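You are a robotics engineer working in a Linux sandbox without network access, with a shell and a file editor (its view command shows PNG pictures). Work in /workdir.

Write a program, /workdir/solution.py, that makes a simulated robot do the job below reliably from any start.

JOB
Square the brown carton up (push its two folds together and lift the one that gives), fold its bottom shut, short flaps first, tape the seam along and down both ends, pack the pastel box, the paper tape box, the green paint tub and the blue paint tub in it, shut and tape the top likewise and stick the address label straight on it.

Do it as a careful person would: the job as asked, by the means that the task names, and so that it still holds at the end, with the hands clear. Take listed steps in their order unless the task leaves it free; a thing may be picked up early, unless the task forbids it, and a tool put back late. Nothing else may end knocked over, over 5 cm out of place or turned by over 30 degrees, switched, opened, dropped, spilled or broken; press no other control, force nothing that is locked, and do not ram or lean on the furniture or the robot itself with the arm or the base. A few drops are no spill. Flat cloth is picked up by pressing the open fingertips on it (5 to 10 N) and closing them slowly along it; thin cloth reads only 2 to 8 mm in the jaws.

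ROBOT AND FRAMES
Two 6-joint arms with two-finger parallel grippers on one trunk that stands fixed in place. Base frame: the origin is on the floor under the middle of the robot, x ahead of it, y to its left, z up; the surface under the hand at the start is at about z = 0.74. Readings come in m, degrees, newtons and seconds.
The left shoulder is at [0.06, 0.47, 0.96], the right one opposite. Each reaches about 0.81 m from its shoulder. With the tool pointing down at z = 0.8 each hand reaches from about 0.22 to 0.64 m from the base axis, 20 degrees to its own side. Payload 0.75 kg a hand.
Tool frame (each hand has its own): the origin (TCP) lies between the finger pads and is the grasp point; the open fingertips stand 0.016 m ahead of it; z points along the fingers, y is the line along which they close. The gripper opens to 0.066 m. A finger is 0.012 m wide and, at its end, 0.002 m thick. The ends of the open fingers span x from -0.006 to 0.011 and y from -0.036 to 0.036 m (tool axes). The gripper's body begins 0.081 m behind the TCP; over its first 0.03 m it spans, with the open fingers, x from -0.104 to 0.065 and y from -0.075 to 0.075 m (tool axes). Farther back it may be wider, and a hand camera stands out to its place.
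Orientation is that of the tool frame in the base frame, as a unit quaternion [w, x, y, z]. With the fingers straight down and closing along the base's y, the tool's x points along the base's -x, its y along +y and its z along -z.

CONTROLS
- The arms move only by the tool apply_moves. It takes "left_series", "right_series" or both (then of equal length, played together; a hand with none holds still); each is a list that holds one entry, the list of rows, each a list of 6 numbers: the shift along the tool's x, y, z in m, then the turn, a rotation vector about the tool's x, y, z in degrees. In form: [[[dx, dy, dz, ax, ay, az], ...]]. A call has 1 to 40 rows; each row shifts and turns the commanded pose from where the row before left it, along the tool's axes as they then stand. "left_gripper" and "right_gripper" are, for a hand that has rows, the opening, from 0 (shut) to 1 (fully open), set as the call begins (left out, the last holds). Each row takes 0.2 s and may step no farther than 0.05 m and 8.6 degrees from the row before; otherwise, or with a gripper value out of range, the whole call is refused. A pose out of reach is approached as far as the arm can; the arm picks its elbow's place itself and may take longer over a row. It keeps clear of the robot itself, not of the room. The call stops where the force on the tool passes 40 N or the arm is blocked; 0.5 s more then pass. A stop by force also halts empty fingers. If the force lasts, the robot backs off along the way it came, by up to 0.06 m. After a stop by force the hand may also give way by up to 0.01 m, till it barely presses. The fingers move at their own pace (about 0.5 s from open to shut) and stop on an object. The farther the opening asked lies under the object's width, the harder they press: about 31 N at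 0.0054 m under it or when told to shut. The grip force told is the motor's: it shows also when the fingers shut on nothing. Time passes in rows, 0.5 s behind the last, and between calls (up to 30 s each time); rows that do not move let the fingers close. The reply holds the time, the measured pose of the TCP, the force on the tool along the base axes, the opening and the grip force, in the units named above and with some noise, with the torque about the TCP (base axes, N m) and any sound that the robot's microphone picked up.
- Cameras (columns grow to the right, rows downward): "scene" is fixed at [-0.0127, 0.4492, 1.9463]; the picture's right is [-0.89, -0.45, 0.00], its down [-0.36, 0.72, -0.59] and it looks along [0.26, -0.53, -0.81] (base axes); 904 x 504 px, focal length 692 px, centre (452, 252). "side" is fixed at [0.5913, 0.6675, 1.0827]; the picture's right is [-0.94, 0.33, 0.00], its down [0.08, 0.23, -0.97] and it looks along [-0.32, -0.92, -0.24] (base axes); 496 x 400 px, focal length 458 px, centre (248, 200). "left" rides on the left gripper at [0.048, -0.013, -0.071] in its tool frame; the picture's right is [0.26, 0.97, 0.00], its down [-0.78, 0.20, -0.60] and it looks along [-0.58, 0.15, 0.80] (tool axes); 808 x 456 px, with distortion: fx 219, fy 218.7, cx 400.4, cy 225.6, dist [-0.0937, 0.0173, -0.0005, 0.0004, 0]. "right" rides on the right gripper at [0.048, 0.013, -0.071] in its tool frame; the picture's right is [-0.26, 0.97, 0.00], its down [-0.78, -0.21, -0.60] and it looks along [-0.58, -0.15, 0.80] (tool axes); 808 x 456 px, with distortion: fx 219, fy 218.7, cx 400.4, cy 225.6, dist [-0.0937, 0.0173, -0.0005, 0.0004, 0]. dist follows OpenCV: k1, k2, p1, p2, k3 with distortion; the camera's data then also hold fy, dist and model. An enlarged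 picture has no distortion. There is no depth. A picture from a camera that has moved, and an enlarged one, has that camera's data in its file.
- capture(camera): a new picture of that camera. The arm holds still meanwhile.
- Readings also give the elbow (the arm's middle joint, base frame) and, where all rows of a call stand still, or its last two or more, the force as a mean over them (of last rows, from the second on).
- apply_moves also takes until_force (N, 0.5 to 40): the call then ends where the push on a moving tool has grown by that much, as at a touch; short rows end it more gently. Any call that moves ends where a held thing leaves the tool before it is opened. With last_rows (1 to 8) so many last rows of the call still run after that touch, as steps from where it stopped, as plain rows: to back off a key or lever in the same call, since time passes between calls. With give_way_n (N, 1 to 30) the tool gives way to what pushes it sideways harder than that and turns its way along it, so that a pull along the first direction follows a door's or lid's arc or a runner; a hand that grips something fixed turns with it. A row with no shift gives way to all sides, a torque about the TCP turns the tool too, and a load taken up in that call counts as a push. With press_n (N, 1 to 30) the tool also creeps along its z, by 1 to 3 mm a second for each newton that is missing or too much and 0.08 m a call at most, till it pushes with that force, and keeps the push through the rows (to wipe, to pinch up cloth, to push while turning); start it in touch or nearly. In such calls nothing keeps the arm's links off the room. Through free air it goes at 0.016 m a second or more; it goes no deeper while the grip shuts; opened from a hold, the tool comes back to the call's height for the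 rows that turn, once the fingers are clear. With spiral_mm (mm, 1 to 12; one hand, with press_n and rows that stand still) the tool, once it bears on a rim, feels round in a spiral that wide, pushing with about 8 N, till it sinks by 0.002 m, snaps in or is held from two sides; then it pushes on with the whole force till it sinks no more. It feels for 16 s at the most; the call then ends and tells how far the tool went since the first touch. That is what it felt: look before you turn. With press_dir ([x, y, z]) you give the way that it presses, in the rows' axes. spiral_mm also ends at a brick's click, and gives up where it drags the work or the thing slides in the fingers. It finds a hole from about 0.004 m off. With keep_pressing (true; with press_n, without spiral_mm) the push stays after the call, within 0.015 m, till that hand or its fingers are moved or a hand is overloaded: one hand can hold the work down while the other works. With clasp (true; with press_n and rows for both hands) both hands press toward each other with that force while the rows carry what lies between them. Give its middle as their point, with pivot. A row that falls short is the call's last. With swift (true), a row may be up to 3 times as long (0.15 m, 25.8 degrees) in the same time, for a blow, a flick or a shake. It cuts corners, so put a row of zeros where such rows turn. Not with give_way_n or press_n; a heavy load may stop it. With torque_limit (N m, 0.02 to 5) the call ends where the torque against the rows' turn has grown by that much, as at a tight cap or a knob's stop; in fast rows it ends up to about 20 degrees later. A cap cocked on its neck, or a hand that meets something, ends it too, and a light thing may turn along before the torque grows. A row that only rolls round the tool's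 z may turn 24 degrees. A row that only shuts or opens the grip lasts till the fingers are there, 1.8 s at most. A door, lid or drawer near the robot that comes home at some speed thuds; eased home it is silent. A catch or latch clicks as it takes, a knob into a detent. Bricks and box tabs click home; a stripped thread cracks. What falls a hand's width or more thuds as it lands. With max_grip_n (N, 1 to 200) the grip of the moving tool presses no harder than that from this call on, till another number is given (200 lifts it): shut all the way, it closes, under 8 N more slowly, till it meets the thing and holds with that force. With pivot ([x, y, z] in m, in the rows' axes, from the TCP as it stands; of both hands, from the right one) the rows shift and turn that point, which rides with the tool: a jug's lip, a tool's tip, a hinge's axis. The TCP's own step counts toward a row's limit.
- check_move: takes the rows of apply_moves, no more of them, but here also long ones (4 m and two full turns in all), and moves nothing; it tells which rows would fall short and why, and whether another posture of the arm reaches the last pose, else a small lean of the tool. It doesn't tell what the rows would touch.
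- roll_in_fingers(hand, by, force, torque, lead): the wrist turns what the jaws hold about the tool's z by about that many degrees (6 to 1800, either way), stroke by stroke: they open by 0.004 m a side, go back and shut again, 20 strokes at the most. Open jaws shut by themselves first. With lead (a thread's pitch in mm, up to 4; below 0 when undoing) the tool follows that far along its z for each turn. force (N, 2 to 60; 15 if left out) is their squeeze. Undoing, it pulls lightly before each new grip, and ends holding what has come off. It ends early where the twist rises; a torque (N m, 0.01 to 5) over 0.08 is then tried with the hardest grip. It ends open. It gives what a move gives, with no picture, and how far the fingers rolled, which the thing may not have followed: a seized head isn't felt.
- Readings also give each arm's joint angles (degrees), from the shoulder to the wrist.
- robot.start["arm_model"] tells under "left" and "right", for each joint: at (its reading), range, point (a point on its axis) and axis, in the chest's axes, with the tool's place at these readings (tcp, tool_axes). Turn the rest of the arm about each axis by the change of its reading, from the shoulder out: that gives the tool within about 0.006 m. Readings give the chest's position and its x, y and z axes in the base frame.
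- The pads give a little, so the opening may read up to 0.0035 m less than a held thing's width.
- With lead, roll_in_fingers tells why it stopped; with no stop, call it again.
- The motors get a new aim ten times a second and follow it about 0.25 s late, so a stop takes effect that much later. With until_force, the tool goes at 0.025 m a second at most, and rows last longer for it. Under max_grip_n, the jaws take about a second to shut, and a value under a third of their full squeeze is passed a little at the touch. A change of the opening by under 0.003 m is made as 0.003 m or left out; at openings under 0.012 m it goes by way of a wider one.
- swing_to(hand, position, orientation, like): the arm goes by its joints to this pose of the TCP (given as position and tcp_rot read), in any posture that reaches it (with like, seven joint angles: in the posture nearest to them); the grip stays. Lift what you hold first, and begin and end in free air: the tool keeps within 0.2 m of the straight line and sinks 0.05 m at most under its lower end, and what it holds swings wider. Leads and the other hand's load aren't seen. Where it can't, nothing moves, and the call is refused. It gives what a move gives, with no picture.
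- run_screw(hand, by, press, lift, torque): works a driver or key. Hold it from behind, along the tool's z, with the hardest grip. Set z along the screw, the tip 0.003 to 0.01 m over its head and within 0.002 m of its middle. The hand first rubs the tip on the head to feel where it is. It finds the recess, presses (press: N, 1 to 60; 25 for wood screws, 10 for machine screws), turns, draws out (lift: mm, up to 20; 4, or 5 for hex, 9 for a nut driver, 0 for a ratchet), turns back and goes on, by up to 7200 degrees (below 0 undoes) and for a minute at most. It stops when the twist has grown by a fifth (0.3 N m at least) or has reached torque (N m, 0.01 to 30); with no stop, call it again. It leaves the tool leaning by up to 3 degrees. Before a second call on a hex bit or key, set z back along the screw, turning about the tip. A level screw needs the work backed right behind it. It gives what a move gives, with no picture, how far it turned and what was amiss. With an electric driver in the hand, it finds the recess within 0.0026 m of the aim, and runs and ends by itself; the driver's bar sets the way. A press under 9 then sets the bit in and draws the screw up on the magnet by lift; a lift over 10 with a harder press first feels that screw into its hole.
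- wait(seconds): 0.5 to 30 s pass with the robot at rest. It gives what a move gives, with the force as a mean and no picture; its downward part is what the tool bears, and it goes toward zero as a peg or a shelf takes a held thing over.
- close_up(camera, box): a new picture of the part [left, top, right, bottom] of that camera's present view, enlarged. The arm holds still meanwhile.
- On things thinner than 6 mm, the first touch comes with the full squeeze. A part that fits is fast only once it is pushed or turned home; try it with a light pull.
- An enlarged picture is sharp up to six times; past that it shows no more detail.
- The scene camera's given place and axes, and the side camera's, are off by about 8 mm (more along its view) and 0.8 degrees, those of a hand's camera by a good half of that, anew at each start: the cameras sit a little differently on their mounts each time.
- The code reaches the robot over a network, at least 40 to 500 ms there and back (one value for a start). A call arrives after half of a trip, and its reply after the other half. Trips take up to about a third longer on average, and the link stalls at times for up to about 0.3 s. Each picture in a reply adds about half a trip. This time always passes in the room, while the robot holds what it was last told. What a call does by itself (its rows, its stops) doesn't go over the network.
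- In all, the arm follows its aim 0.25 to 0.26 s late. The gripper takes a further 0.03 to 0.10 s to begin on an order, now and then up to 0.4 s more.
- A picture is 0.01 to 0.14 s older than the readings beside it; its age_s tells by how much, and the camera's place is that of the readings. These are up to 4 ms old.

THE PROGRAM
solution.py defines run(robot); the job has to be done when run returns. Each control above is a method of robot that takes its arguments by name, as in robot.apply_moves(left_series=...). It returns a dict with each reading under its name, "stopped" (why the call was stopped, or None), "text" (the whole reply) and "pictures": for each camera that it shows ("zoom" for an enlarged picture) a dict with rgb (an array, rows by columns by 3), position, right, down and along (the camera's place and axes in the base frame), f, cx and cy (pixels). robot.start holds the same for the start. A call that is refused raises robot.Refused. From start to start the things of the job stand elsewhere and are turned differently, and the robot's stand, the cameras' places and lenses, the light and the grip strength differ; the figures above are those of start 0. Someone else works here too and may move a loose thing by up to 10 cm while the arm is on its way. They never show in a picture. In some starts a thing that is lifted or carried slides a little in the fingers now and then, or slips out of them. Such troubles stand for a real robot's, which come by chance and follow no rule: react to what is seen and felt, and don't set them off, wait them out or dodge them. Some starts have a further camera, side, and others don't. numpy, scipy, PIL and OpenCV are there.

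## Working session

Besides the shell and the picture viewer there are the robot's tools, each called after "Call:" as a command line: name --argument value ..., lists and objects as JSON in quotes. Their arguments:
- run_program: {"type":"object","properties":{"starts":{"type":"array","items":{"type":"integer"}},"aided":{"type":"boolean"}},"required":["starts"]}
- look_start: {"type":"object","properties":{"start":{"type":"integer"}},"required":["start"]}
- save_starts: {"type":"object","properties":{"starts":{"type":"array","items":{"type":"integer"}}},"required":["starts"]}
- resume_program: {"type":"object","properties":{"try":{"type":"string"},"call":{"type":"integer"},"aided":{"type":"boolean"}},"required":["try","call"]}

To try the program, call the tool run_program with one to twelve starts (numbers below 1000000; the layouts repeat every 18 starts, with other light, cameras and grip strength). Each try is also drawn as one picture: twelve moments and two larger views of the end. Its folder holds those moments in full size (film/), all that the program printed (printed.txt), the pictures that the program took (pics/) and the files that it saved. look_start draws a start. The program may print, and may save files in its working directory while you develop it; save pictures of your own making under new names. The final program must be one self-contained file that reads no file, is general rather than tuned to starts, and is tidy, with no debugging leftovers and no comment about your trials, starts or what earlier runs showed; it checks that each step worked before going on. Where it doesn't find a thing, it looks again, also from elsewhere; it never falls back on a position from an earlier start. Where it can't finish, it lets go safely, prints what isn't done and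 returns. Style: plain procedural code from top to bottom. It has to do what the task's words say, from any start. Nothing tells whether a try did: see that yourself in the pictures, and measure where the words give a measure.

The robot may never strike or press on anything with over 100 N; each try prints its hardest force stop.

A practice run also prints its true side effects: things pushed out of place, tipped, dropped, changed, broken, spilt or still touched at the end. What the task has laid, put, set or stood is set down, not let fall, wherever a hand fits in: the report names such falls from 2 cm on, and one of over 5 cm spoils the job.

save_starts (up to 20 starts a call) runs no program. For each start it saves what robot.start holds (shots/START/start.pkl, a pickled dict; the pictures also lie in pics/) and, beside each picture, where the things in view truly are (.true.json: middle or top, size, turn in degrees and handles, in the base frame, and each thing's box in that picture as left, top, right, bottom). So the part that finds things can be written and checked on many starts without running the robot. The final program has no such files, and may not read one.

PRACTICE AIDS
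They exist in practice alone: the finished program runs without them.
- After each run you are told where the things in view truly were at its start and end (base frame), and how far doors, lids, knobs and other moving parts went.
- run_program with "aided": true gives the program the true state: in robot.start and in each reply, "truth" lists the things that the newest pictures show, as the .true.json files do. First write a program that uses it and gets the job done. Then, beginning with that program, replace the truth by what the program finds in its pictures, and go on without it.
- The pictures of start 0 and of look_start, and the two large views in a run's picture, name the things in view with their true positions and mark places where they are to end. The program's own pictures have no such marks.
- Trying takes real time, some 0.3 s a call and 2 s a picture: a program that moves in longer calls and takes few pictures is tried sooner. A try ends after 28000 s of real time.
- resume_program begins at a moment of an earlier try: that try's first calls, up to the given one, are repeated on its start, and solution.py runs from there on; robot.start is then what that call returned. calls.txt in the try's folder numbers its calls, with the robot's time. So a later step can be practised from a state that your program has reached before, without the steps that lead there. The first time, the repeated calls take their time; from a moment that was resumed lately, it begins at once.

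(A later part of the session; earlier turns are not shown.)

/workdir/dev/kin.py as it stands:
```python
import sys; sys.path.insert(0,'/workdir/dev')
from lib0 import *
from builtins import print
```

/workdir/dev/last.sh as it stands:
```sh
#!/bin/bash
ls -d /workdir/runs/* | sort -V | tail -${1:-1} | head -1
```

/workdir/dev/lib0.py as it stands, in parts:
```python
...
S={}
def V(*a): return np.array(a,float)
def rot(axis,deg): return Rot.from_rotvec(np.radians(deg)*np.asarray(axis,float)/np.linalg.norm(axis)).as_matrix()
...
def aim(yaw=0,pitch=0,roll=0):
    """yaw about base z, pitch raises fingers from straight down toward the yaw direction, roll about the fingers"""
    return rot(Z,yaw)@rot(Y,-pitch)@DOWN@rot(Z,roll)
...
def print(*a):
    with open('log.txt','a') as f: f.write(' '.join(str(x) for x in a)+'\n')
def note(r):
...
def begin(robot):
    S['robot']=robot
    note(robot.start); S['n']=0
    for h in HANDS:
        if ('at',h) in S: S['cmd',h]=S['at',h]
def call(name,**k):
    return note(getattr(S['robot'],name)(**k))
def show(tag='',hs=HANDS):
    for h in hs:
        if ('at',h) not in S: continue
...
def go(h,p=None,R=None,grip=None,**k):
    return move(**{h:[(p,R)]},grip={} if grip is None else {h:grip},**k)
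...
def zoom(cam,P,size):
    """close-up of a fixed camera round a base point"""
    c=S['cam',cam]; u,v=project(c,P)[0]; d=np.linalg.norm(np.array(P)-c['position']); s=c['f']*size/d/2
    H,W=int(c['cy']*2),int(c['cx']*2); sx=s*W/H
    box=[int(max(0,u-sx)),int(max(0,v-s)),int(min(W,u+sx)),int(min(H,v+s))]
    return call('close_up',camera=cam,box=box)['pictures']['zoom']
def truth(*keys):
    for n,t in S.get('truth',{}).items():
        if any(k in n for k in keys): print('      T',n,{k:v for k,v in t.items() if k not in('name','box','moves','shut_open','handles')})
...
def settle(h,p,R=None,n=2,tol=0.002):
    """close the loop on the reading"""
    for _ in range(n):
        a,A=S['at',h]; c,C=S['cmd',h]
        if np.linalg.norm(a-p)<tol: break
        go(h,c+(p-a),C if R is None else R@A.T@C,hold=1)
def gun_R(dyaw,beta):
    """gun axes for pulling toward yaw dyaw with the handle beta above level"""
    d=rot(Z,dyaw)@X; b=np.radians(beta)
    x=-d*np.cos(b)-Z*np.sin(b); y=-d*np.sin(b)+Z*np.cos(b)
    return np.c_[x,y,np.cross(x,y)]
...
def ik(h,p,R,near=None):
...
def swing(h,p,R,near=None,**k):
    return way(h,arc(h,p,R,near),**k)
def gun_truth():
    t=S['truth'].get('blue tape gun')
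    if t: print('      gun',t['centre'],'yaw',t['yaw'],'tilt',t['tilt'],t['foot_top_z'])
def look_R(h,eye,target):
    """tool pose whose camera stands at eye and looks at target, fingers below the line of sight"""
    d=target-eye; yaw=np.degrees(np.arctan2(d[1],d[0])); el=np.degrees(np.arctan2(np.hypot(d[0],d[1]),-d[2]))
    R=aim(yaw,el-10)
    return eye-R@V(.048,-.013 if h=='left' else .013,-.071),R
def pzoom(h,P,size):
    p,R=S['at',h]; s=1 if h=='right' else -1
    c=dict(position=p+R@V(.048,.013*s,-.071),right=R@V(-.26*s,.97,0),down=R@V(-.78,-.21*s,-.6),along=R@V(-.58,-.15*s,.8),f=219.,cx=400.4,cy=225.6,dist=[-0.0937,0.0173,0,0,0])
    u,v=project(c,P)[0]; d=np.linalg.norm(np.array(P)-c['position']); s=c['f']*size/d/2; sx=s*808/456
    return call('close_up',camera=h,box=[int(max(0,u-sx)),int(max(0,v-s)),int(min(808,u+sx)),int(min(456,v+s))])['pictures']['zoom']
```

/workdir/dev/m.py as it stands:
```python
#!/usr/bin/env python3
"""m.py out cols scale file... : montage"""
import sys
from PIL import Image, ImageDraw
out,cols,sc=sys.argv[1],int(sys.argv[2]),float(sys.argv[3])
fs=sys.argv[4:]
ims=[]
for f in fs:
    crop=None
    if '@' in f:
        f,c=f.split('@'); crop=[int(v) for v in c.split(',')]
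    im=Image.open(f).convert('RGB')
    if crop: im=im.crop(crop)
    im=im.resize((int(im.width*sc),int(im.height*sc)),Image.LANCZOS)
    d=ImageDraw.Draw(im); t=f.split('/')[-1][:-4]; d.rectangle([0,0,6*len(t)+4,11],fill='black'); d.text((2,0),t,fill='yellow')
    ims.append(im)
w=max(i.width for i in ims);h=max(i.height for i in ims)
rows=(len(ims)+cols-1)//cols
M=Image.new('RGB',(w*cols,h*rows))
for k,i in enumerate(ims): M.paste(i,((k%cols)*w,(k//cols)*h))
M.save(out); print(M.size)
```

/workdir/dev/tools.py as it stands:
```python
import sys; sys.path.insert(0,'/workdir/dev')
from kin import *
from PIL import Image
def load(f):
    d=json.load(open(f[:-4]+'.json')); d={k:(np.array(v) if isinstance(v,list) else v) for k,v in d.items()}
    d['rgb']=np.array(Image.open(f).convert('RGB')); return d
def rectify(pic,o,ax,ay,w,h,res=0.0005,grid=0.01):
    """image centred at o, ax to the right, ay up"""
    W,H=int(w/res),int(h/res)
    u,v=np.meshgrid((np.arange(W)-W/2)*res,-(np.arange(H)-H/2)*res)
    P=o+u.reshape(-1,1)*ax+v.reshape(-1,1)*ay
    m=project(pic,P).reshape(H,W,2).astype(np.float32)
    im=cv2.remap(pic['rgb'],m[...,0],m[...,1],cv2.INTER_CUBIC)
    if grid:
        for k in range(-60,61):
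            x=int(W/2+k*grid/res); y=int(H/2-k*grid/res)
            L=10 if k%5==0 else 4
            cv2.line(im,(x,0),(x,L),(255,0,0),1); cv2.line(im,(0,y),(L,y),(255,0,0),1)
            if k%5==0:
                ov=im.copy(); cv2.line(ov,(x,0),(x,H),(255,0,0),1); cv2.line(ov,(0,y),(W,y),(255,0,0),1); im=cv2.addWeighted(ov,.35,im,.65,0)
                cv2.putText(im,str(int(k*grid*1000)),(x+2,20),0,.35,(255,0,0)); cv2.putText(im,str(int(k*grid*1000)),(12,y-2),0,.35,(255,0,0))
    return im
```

View /workdir/pics/a.png

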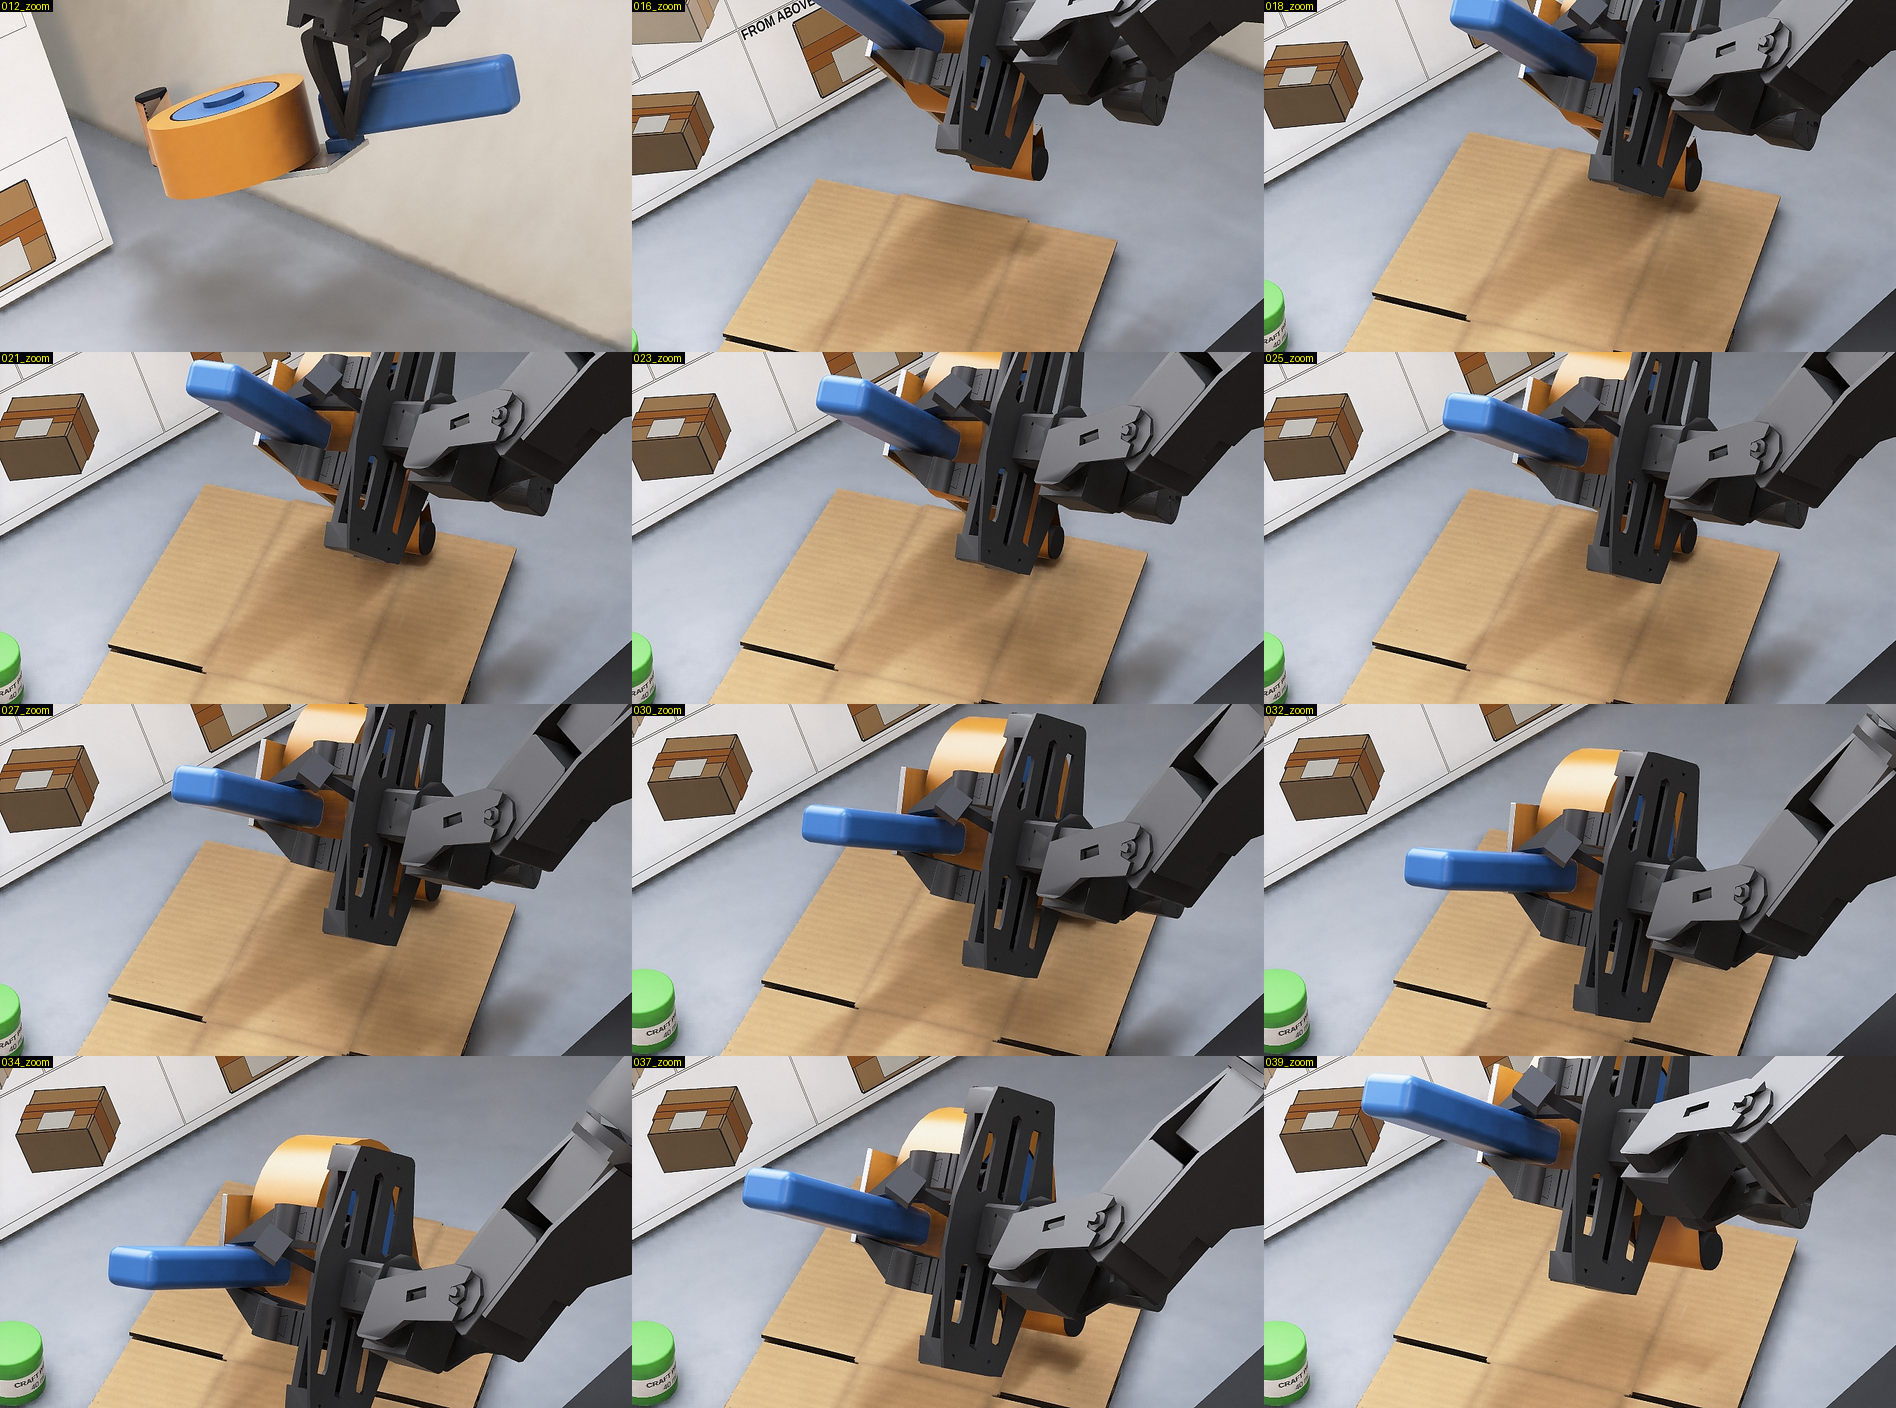

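```bash
cd /workdir && cat > dev/e2.py <<'EOF'
GAM=36
ROLLER=V(0.1415,-0.051,0.0); GRIP=V(-0.055,-0.015,0.0)
def tool_for(roller,G):
    return roller+G@(GRIP-ROLLER), G@aim(0,GAM)
def run(robot):
    begin(robot)
    S['cam','scene']=robot.start['pictures']['scene']; S['cam','side']=robot.start['pictures']['side']
    go('left',V(0.3,0.35,1.0),aim(0,0))
    G=rot(Z,4); c=V(.437,-.494,.769)
    p,R=c+G@GRIP-0.004*Z,G@aim(0,10)
    go('right',p-0.10*R[:,2]+0.03*Z,R,grip=0.05)
    go('right',p-0.04*R[:,2],step=0.02); settle('right',p-0.04*R[:,2])
    go('right',p,step=0.02); settle('right',p)
    go('right',grip=0,hold=4)
    go('right',p+0.2*Z,G@aim(0,0),step=0.02); zoom('scene',p+0.15*Z,0.25); gun_truth()
    d=rot(Z,114)@X
    p2,R2=tool_for(V(0.44,-0.31,0.83),gun_R(114,45))
    swing('right',p2,R2); zoom('scene',V(0.4,-0.3,0.85),0.25); gun_truth()
    p2,R2=tool_for(V(0.44,-0.31,0.775),gun_R(114,45))
    go('right',p2,R2,step=0.02); 
    swing('left',*look_R('left',V(0.56,-0.02,0.93),V(0.42,-0.28,0.76)))
    P=V(0.42,-0.28,0.78)
    pzoom('left',P,0.16); gun_truth()
    for k in range(1,5):
        go('right',p2-0.01*k*Z,step=0.005,hold=2); pzoom('left',P,0.16); gun_truth()
    for k in range(1,4):
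        go('right',p2-0.04*Z+0.03*k*d,step=0.008,hold=2); pzoom('left',P,0.16); gun_truth(); truth('carton inside')
    go('right',p2+0.02*Z+0.09*d,step=0.01); pzoom('left',P,0.2); gun_truth()
    go('right',p2+0.08*Z+0.09*d,step=0.01); zoom('scene',V(0.42,-0.28,0.80),0.25); gun_truth()
EOF
cat dev/lib0.py dev/e2.py > solution.py
```

```text
(no output)
```

Call:
run_program --starts '[7]' --aided true

```text
start 7: the program crashed; ended at 25 s after 13 calls; force stops 0; side effects: kit gun is still touched; picture: runs/008_start7/film.png
truly, at the start (base frame, m): brown carton middle [0.351, -0.136, 0.742], turned -66.0 degrees; pastel box middle [0.305, 0.077, 0.75], turned -4.0 degrees; brown carton inside top [0.311, -0.154, 0.813], turned -66.0 degrees; paper tape box middle [0.4, 0.196, 0.755], turned -26.0 degrees; green paint tub middle [0.51, -0.047, 0.76], turned -75.0 degrees; blue paint tub middle [0.429, 0.042, 0.76], turned 22.0 degrees; address label middle [0.535, 0.093, 0.815], turned -66.0 degrees; brown carton back wall middle [0.407, -0.264, 0.751], turned to 178.0 degrees (shut 90.0, open 0.0); brown carton back top flap middle [0.486, -0.23, 0.751], turned to 0.0 degrees (shut 90.0, open 0.0); brown carton back bottom flap middle [0.328, -0.299, 0.751], turned to 0.0 degrees (shut 90.0, open 0.0); brown carton front top flap middle [0.431, -0.102, 0.742], turned to 0.0 degrees (shut 90.0, open 0.0); brown carton left wall middle [0.339, -0.108, 0.748], turned to 2.0 degrees (shut 90.0, open 0.0); brown carton front bottom flap middle [0.272, -0.17, 0.742], turned to 0.0 degrees (shut 90.0, open 0.0); brown carton left top flap middle [0.415, -0.076, 0.748], turned to 0.0 degrees (shut 90.0, open 0.0); blue tape gun middle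 [0.437, -0.494, 0.769], turned 4.0 degrees; brown carton left bottom flap middle [0.264, -0.141, 0.748], turned to 0.0 degrees (shut 90.0, open 0.0)
truly, at the end (base frame, m): brown carton middle [0.351, -0.136, 0.742], turned -66.0 degrees; pastel box middle [0.305, 0.077, 0.75], turned -4.0 degrees; brown carton inside top [0.311, -0.154, 0.813], turned -66.0 degrees; paper tape box middle [0.4, 0.196, 0.755], turned -26.0 degrees; green paint tub middle [0.51, -0.047, 0.76], turned -75.0 degrees; blue paint tub middle [0.429, 0.042, 0.76], turned 22.0 degrees; address label middle [0.535, 0.093, 0.815], turned -66.0 degrees; blue tape gun middle [0.412, -0.269, 0.91], turned -67.0 degrees; brown carton back wall middle [0.407, -0.264, 0.751], turned to 178.0 degrees (shut 90.0, open 0.0); brown carton back top flap middle [0.486, -0.23, 0.751], turned to 0.0 degrees (shut 90.0, open 0.0); brown carton back bottom flap middle [0.328, -0.299, 0.751], turned to 0.0 degrees (shut 90.0, open 0.0); brown carton left wall middle [0.339, -0.108, 0.748], turned to 2.0 degrees (shut 90.0, open 0.0); pink brush pen cap middle [0.267, 0.37, 0.768], turned -90.0 degrees; orange brush pen cap middle [0.267, 0.33, 0.768], turned -90.0 degrees; brown carton front top flap middle [0.431, -0.102, 0.742], turned to 0.0 degrees (shut 90.0, open 0.0); blue brush pen cap middle [0.267, 0.41, 0.768], turned -90.0 degrees
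truly, parts that move: brown carton back wall turns from 90 (shut) to 0 (open) degrees: 178 at the start, 178 to 178 on the way, 178 at the end; brown carton back top flap turns from 90 (shut) to 0 (open) degrees: 0 at the start, 0 to 0 on the way, 0 at the end; brown carton back bottom flap turns from 90 (shut) to 0 (open) degrees: 0 at the start, 0 to 0 on the way, 0 at the end; brown carton front top flap turns from 90 (shut) to 0 (open) degrees: 0 at the start, 0 to 0 on the way, 0 at the end; brown carton left wall turns from 90 (shut) to 0 (open) degrees: 2 at the start, 2 to 2 on the way, 2 at the end; brown carton front bottom flap turns from 90 (shut) to 0 (open) degrees: 0 at the start, 0 to 0 on the way, 0 at the end; brown carton left top flap turns from 90 (shut) to 0 (open) degrees: 0 at the start, 0 to 0 on the way, 0 at the end; brown carton left bottom flap turns from 90 (shut) to 0 (open) degrees: 0 at the start, 0 to 0 on the way, 0 at the end
Traceback (most recent call last):
  File "solution.py", line 188, in run
    swing('left',*look_R('left',V(0.56,-0.02,0.93),V(0.42,-0.28,0.76)))
    ~~~~~^^^^^^^^^^^^^^^^^^^^^^^^^^^^^^^^^^^^^^^^^^^^^^^^^^^^^^^^^^^^^^
  File "solution.py", line 154, in swing
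    return way(h,arc(h,p,R,near),**k)
                 ~~~^^^^^^^^^^^^
  File "solution.py", line 151, in arc
    n=int(np.ceil(np.abs(q1-q0).max()/4))+1
                         ~~^~~
TypeError: unsupported operand type(s) for -: 'NoneType' and 'float'
```

```bash
cd /workdir && R=$(dev/last.sh); cut -c1-200 $R/log.txt | tail -n +8;  dev/m.py pics/a.png 3 0.7 $(ls $R/pics/*zoom.png)
```

```text
  8  r at [ 0.3785 -0.5121  0.951 ] err [ -4.7   0.7 -14. ] ang [ 1.1  1.9 -0.2] F [ -0.9  -0.1 -13.2] gap 0.0217 q [ -8  -2 114   1  70 -12]
      gun [0.426, -0.487, 0.918] yaw 8.0 tilt 39 [0.796, 1.041]
 11  r at [ 0.394  -0.2076  0.9983] err [ 0.2 -1.3  3.9] ang [ 2.1 -0.2 -1.5] F [1.4 1.8 3.4] gap 0.0217 q [  61    2  124  -83   56 -110]
      gun [0.412, -0.268, 0.962] yaw -67.0 tilt 90 [0.808, 1.116]
 13  r at [ 0.3946 -0.2069  0.9447] err [ 0.8 -0.6  5.3] ang [ 1.6 -0.2 -1.2] F [1.4 3.4 1.5] gap 0.0217 q [ 61  10 127 -90  55 -98]
BAD IK left [ 0.53102725 -0.10122692  0.92123827] None
(1896, 352)
```

View /workdir/pics/a.png

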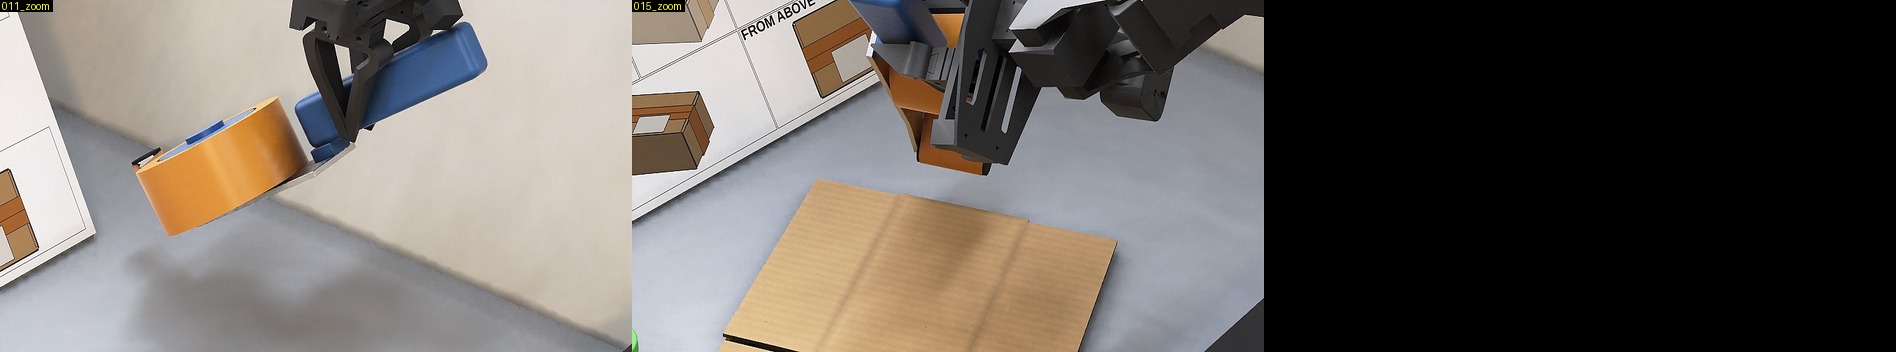

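```bash
cd /workdir && python3 - <<'EOF'
s=open('dev/lib0.py').read()
s=s.replace("""    S['robot']=robot
    note(robot.start); S['n']=0
""","""    S['robot']=robot
    if RESUME:
        import base64,zlib
        S.update(pickle.loads(zlib.decompress(base64.b64decode(RESUME)))); return
    note(robot.start); S['n']=0
    for c in ('scene','side'):
        if c in robot.start['pictures']: S['cam',c]={k:v for k,v in robot.start['pictures'][c].items() if k!='rgb'}
""")
s+='''
def mark(name):
    pickle.dump({k:v for k,v in S.items() if k!='robot'},open('ck_%s.pkl'%name,'wb')); print('MARK',name,S['n'])
'''
open('dev/lib0.py','w').write(s)
EOF
cat > dev/b.py <<'EOF'
#!/usr/bin/env python3
"""b.py exp [run ck]: builds solution.py"""
import sys,pickle,base64,zlib,glob
res=None
if len(sys.argv)>2:
    run=glob.glob('/workdir/runs/%s_*'%sys.argv[2].zfill(3))[0]
    raw=open(run+'/ck_%s.pkl'%sys.argv[3],'rb').read(); res=base64.b64encode(zlib.compress(raw)).decode()
    print('resume try',run.split('/')[-1],'call',pickle.loads(raw)['n'])
src='RESUME=%r\n'%res+open('/workdir/dev/lib0.py').read()+open('/workdir/dev/%s.py'%sys.argv[1]).read()
compile(src,'s','exec')
open('/workdir/solution.py','w').write(src)
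EOF
chmod +x dev/b.py
python3 - <<'EOF'
import sys; sys.path.insert(0,'/workdir/dev')
from kin import *
for e in (V(0.52,0.03,0.9),V(0.5,0.05,0.88),V(0.48,0.05,0.88)):
    p,R=look_R('left',e,V(0.42,-0.28,0.76)); print(p,ik('left',p,R))
s=open('/workdir/dev/e2.py').read()
s=s.replace("V(0.56,-0.02,0.93)","V(0.50,0.05,0.90)").replace("    P=V(0.42","    mark('a')\n    P=V(0.42").replace("    S['cam','scene']=robot.start['pictures']['scene']; S['cam','side']=robot.start['pictures']['side']\n","")
open('/workdir/dev/e2.py','w').write(s)
EOF
dev/b.py e2
```

```text
[ 0.50606374 -0.05554729  0.90120062] None
[ 0.4925074  -0.03608525  0.88686956] [ 35.42655778  60.09475875  43.85395031  63.70664782  64.38229126 -92.07216014]
[ 0.47750397 -0.03640037  0.88653803] [ 36.78912215  54.02900619  55.86154057  66.7617819   57.80484921 -95.96163626]
```

Call:
run_program --starts '[7]' --aided true

```text
start 7: the program ran to its end; ended at 48 s after 34 calls; force stops 0; side effects: kit gun is still touched; picture: runs/009_start7/film.png
truly, at the start (base frame, m): brown carton middle [0.351, -0.136, 0.742], turned -66.0 degrees; pastel box middle [0.305, 0.077, 0.75], turned -4.0 degrees; brown carton inside top [0.311, -0.154, 0.813], turned -66.0 degrees; paper tape box middle [0.4, 0.196, 0.755], turned -26.0 degrees; green paint tub middle [0.51, -0.047, 0.76], turned -75.0 degrees; blue paint tub middle [0.429, 0.042, 0.76], turned 22.0 degrees; address label middle [0.535, 0.093, 0.815], turned -66.0 degrees; brown carton back wall middle [0.407, -0.264, 0.751], turned to 178.0 degrees (shut 90.0, open 0.0); brown carton back top flap middle [0.486, -0.23, 0.751], turned to 0.0 degrees (shut 90.0, open 0.0); brown carton back bottom flap middle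 [0.328, -0.299, 0.751], turned to 0.0 degrees (shut 90.0, open 0.0); brown carton front top flap middle [0.431, -0.102, 0.742], turned to 0.0 degrees (shut 90.0, open 0.0); brown carton left wall middle [0.339, -0.108, 0.748], turned to 2.0 degrees (shut 90.0, open 0.0); brown carton front bottom flap middle [0.272, -0.17, 0.742], turned to 0.0 degrees (shut 90.0, open 0.0); brown carton left top flap middle [0.415, -0.076, 0.748], turned to 0.0 degrees (shut 90.0, open 0.0); blue tape gun middle [0.437, -0.494, 0.769], turned 4.0 degrees; brown carton left bottom flap middle [0.264, -0.141, 0.748], turned to 0.0 degrees (shut 90.0, open 0.0)
truly, at the end (base frame, m): brown carton middle [0.351, -0.136, 0.742], turned -66.0 degrees; pastel box middle [0.305, 0.077, 0.75], turned -4.0 degrees; brown carton inside top [0.311, -0.154, 0.813], turned -66.0 degrees; paper tape box middle [0.4, 0.196, 0.755], turned -26.0 degrees; green paint tub middle [0.51, -0.047, 0.76], turned -75.0 degrees; blue paint tub middle [0.429, 0.042, 0.76], turned 22.0 degrees; address label middle [0.535, 0.093, 0.815], turned -66.0 degrees; blue tape gun middle [0.377, -0.188, 0.97], turned -65.0 degrees; brown carton left top flap middle [0.415, -0.076, 0.748], turned to 0.0 degrees (shut 90.0, open 0.0); brown carton front top flap middle [0.431, -0.102, 0.742], turned to -0.0 degrees (shut 90.0, open 0.0); label feeder middle [0.57, 0.109, 0.777], turned -66.0 degrees; brown carton left wall middle [0.339, -0.108, 0.748], turned to 2.0 degrees (shut 90.0, open 0.0); brown carton back top flap middle [0.486, -0.23, 0.751], turned to 0.0 degrees (shut 90.0, open 0.0); brown carton left bottom flap middle [0.264, -0.141, 0.748], turned to 0.0 degrees (shut 90.0, open 0.0); brown carton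 front bottom flap middle [0.272, -0.17, 0.742], turned to -0.0 degrees (shut 90.0, open 0.0); brown carton back wall middle [0.407, -0.264, 0.751], turned to 178.0 degrees (shut 90.0, open 0.0)
truly, parts that move: brown carton back wall turns from 90 (shut) to 0 (open) degrees: 178 at the start, 178 to 178 on the way, 178 at the end; brown carton back top flap turns from 90 (shut) to 0 (open) degrees: 0 at the start, 0 to 0 on the way, 0 at the end; brown carton back bottom flap turns from 90 (shut) to 0 (open) degrees: 0 at the start, 0 to 0 on the way, 0 at the end; brown carton front top flap turns from 90 (shut) to 0 (open) degrees: 0 at the start, 0 to 0 on the way, -0 at the end; brown carton left wall turns from 90 (shut) to 0 (open) degrees: 2 at the start, 2 to 2 on the way, 2 at the end; brown carton front bottom flap turns from 90 (shut) to 0 (open) degrees: 0 at the start, 0 to 0 on the way, -0 at the end; brown carton left top flap turns from 90 (shut) to 0 (open) degrees: 0 at the start, 0 to 0 on the way, 0 at the end; brown carton left bottom flap turns from 90 (shut) to 0 (open) degrees: 0 at the start, 0 to 0 on the way, 0 at the end
```

```bash
cd /workdir && R=$(dev/last.sh); cut -c1-200 $R/log.txt | tail -n +12;  dev/m.py pics/a.png 3 0.7 $(ls $R/pics/*zoom.png | tail -n +3)
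```

```text
      gun [0.411, -0.269, 0.961] yaw -67.0 tilt 90 [0.808, 1.115]
 14  r at [ 0.394  -0.2068  0.9436] err [ 0.2 -0.5  4.2] ang [ 1.2 -0.1 -0.9] F [1.1 3.1 1.7] gap 0.0217 q [ 61  10 127 -90  55 -98]
 15  l at [ 0.4923 -0.0347  0.9054] err [-0.2  1.6  2.9] ang [0.3 0.1 0.1] F [-18.4  14.9   2.1] gap 0.0661 q [ 36  58  42  58  66 -86]
MARK a 15
      gun [0.412, -0.269, 0.908] yaw -67.0 tilt 90 [0.755, 1.06]
 17  r at [ 0.3946 -0.2054  0.9325] err [0.8 0.9 3.1] ang [ 1.2 -0.1 -0.6] F [0.8 3.  1.8] gap 0.0217 q [ 61  12 128 -92  55 -96]
      gun [0.413, -0.267, 0.899] yaw -66.0 tilt 90 [0.746, 1.052]
 19  r at [ 0.3954 -0.2033  0.9268] err [1.6 3.  7.4] ang [-0.1 -0.6  0.5] F [1.6 3.1 5.7] gap 0.0217 q [ 61  13 128 -94  55 -95]
      gun [0.416, -0.266, 0.895] yaw -65.0 tilt 90 [0.743, 1.046]
 21  r at [ 0.3967 -0.2017  0.9215] err [ 2.9  4.6 12.1] ang [-1.1 -1.2  1.5] F [1.5 4.1 8.8] gap 0.0217 q [ 61  14 128 -96  56 -94]
      gun [0.418, -0.265, 0.892] yaw -65.0 tilt 90 [0.743, 1.04]
 23  r at [ 0.3975 -0.2016  0.9119] err [ 3.7  4.7 12.5] ang [-1.7 -1.5  1.5] F [ 2.6  3.9 10. ] gap 0.0224 q [ 61  16 128 -97  56 -92]
      gun [0.419, -0.266, 0.886] yaw -65.0 tilt 90 [0.743, 1.03]
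 25  r at [ 0.3854 -0.1825  0.9059] err [ 3.8 -3.6  6.5] ang [-2.4 -1.   1. ] F [ -3.  -11.5   6.4] gap 0.0228 q [ 64  18 125 -93  58 -94]
      gun [0.408, -0.248, 0.883] yaw -65.0 tilt 90 [0.743, 1.022]
      T brown carton inside {'top': [0.312, -0.156, 0.817], 'size': [0.188, 0.128], 'yaw': -66.0}
 27  r at [ 0.3729 -0.1548  0.9065] err [ 3.5 -3.3  7.1] ang [-2.4 -1.   1.1] F [ -2.4 -12.2   6.4] gap 0.0232 q [ 68  21 120 -89  60 -97]
      gun [0.395, -0.22, 0.883] yaw -65.0 tilt 89 [0.744, 1.022]
      T brown carton inside {'top': [0.312, -0.156, 0.817], 'size': [0.188, 0.128], 'yaw': -66.0}
 29  r at [ 0.3607 -0.1271  0.9067] err [ 3.5 -3.   7.3] ang [-2.3 -1.   0.9] F [ -2.5 -12.9   6.4] gap 0.0232 q [ 72  24 115 -85  63 -99]
      gun [0.384, -0.192, 0.883] yaw -65.0 tilt 90 [0.746, 1.021]
      T brown carton inside {'top': [0.312, -0.156, 0.817], 'size': [0.188, 0.128], 'yaw': -66.0}
 31  r at [ 0.3566 -0.1279  0.9435] err [ -0.6  -3.8 -15.9] ang [-1.2  0.8 -0.6] F [  0.   -2.5 -12. ] gap 0.0220 q [  72   18  113  -79   64 -107]
      gun [0.378, -0.19, 0.912] yaw -65.0 tilt 90 [0.763, 1.06]
 33  r at [ 0.356  -0.1271  1.003 ] err [ -1.2  -3.  -16.4] ang [-1.2  0.8 -0.6] F [  0.9  -1.9 -13.5] gap 0.0220 q [  72   11  110  -74   66 -118]
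      gun [0.377, -0.188, 0.97] yaw -65.0 tilt 90 [0.822, 1.119]
(1896, 1408)
```

View /workdir/pics/a.png

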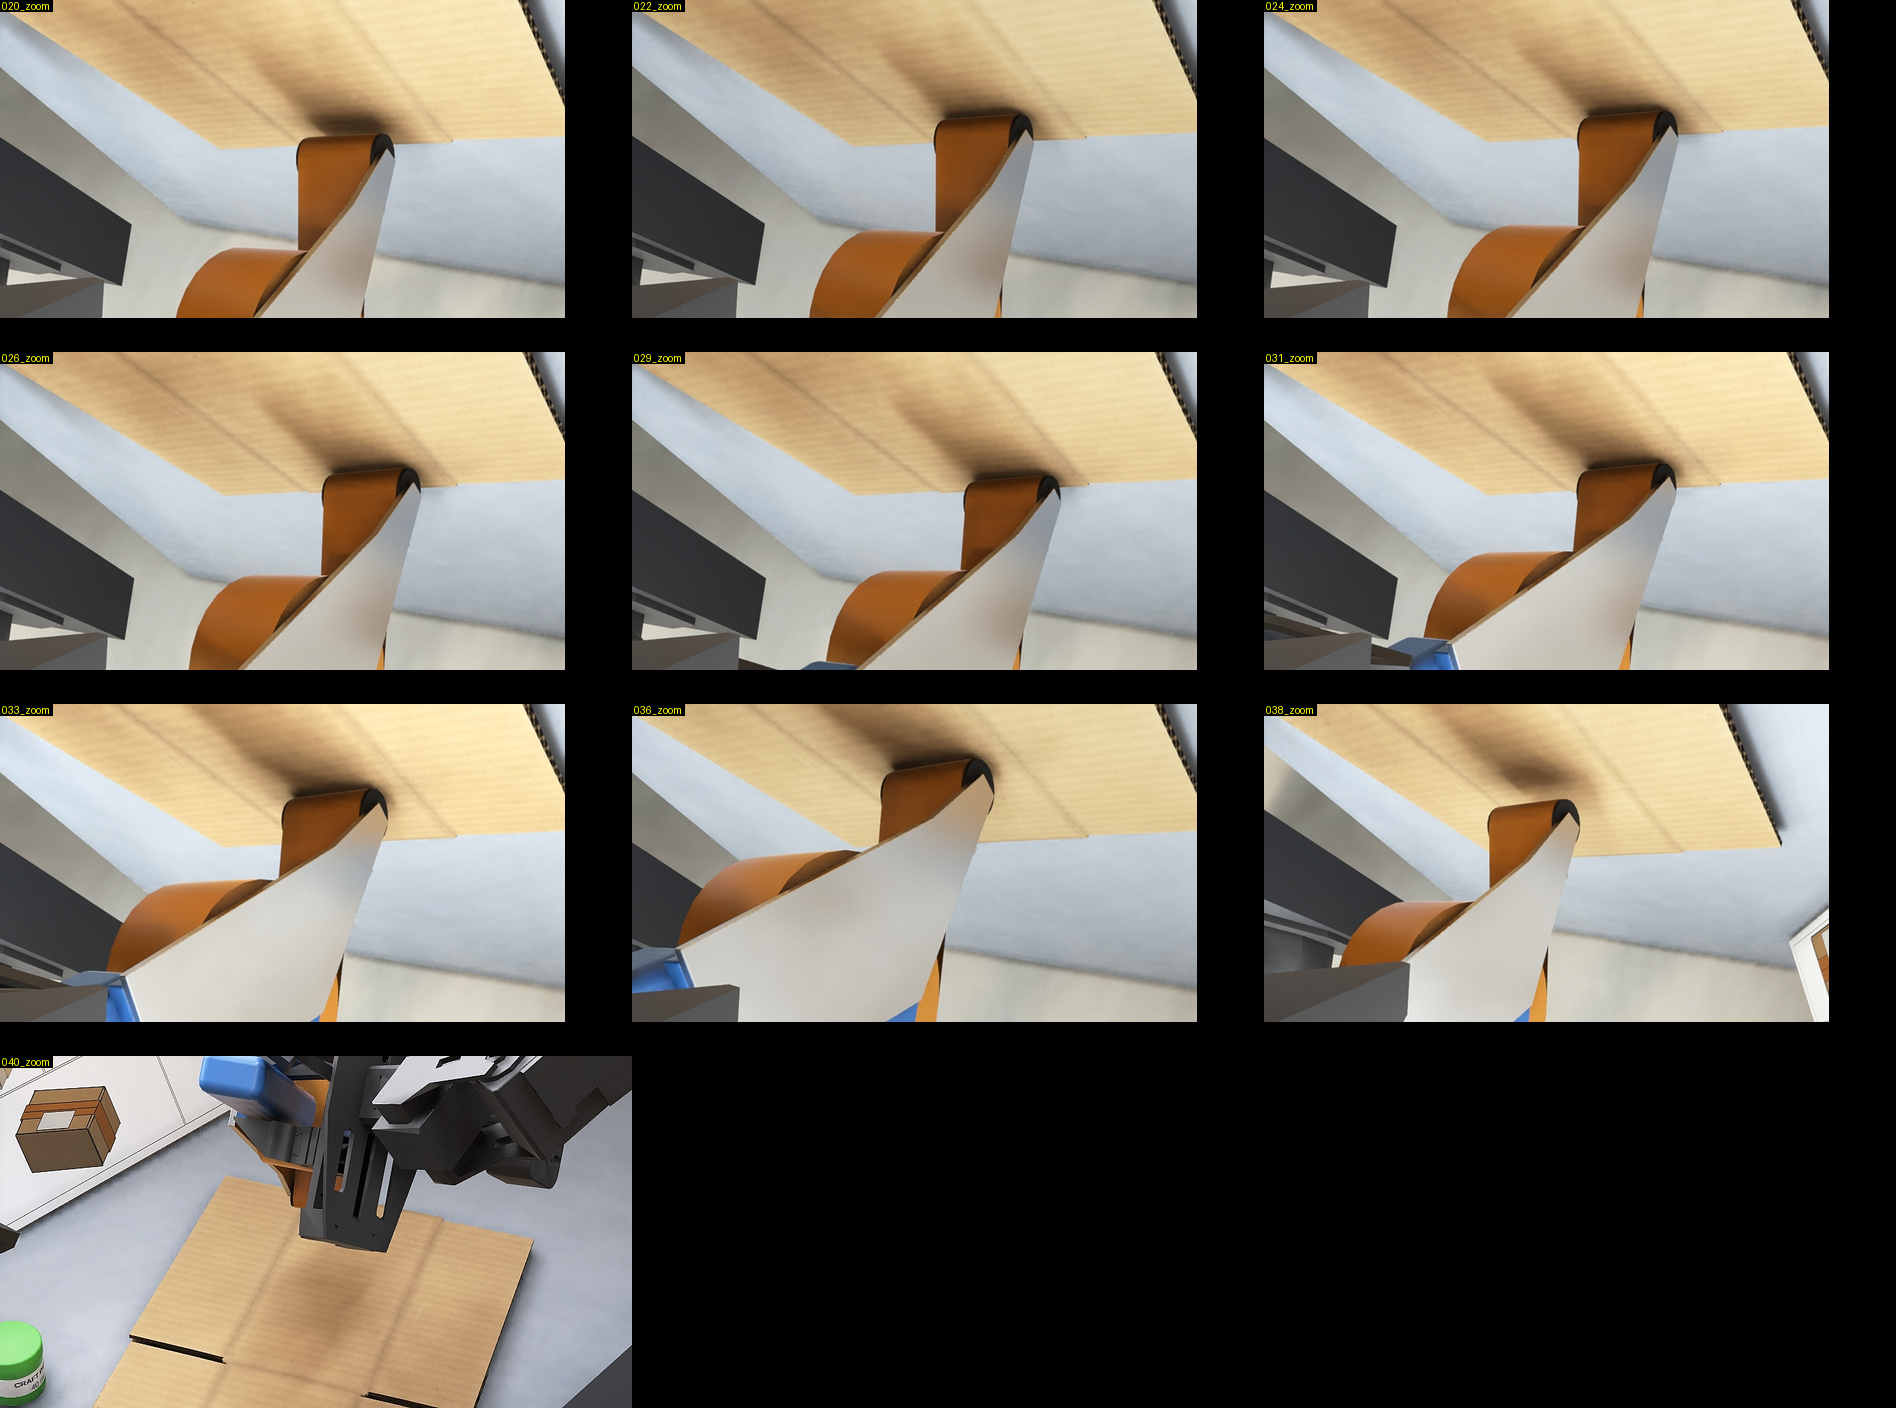

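```bash
cd /workdir
python3 - <<'EOF'
import sys; sys.path.insert(0,'/workdir/dev')
from tools import *
ims=[]
for s in range(18):
    p=load(f'/workdir/shots/{s}/pics/000_scene.png')
    res=0.0025; o=V(0.45,-0.15,0.745)
    im=rectify(p,o,-Y,X,1.2,0.75,res,0)
    px=lambda x,y:(int(im.shape[1]/2-(y-o[1])/res),int(im.shape[0]/2-(x-o[0])/res))
    for y in(.47,-.47):
        for r,c in((.6,(255,0,0)),(.75,(255,150,0))): cv2.circle(im,px(.06,y),int(r/res),c if y>0 else (0,0,255),1)
    for x in(.2,.4,.6):
        for y in np.arange(-.6,.45,.2): cv2.circle(im,px(x,y),2,(0,0,0),-1)
    cv2.circle(im,px(.4,0),4,(255,0,255),-1)
    cv2.putText(im,str(s),(5,20),0,.7,(255,255,0),2); ims.append(im)
ims+=[ims[0]*0]*2
Image.fromarray(np.vstack([np.hstack(ims[i*4:i*4+4]) for i in range(5)])).save('/workdir/pics/maps.png')
EOF
```

```text
(no output)
```

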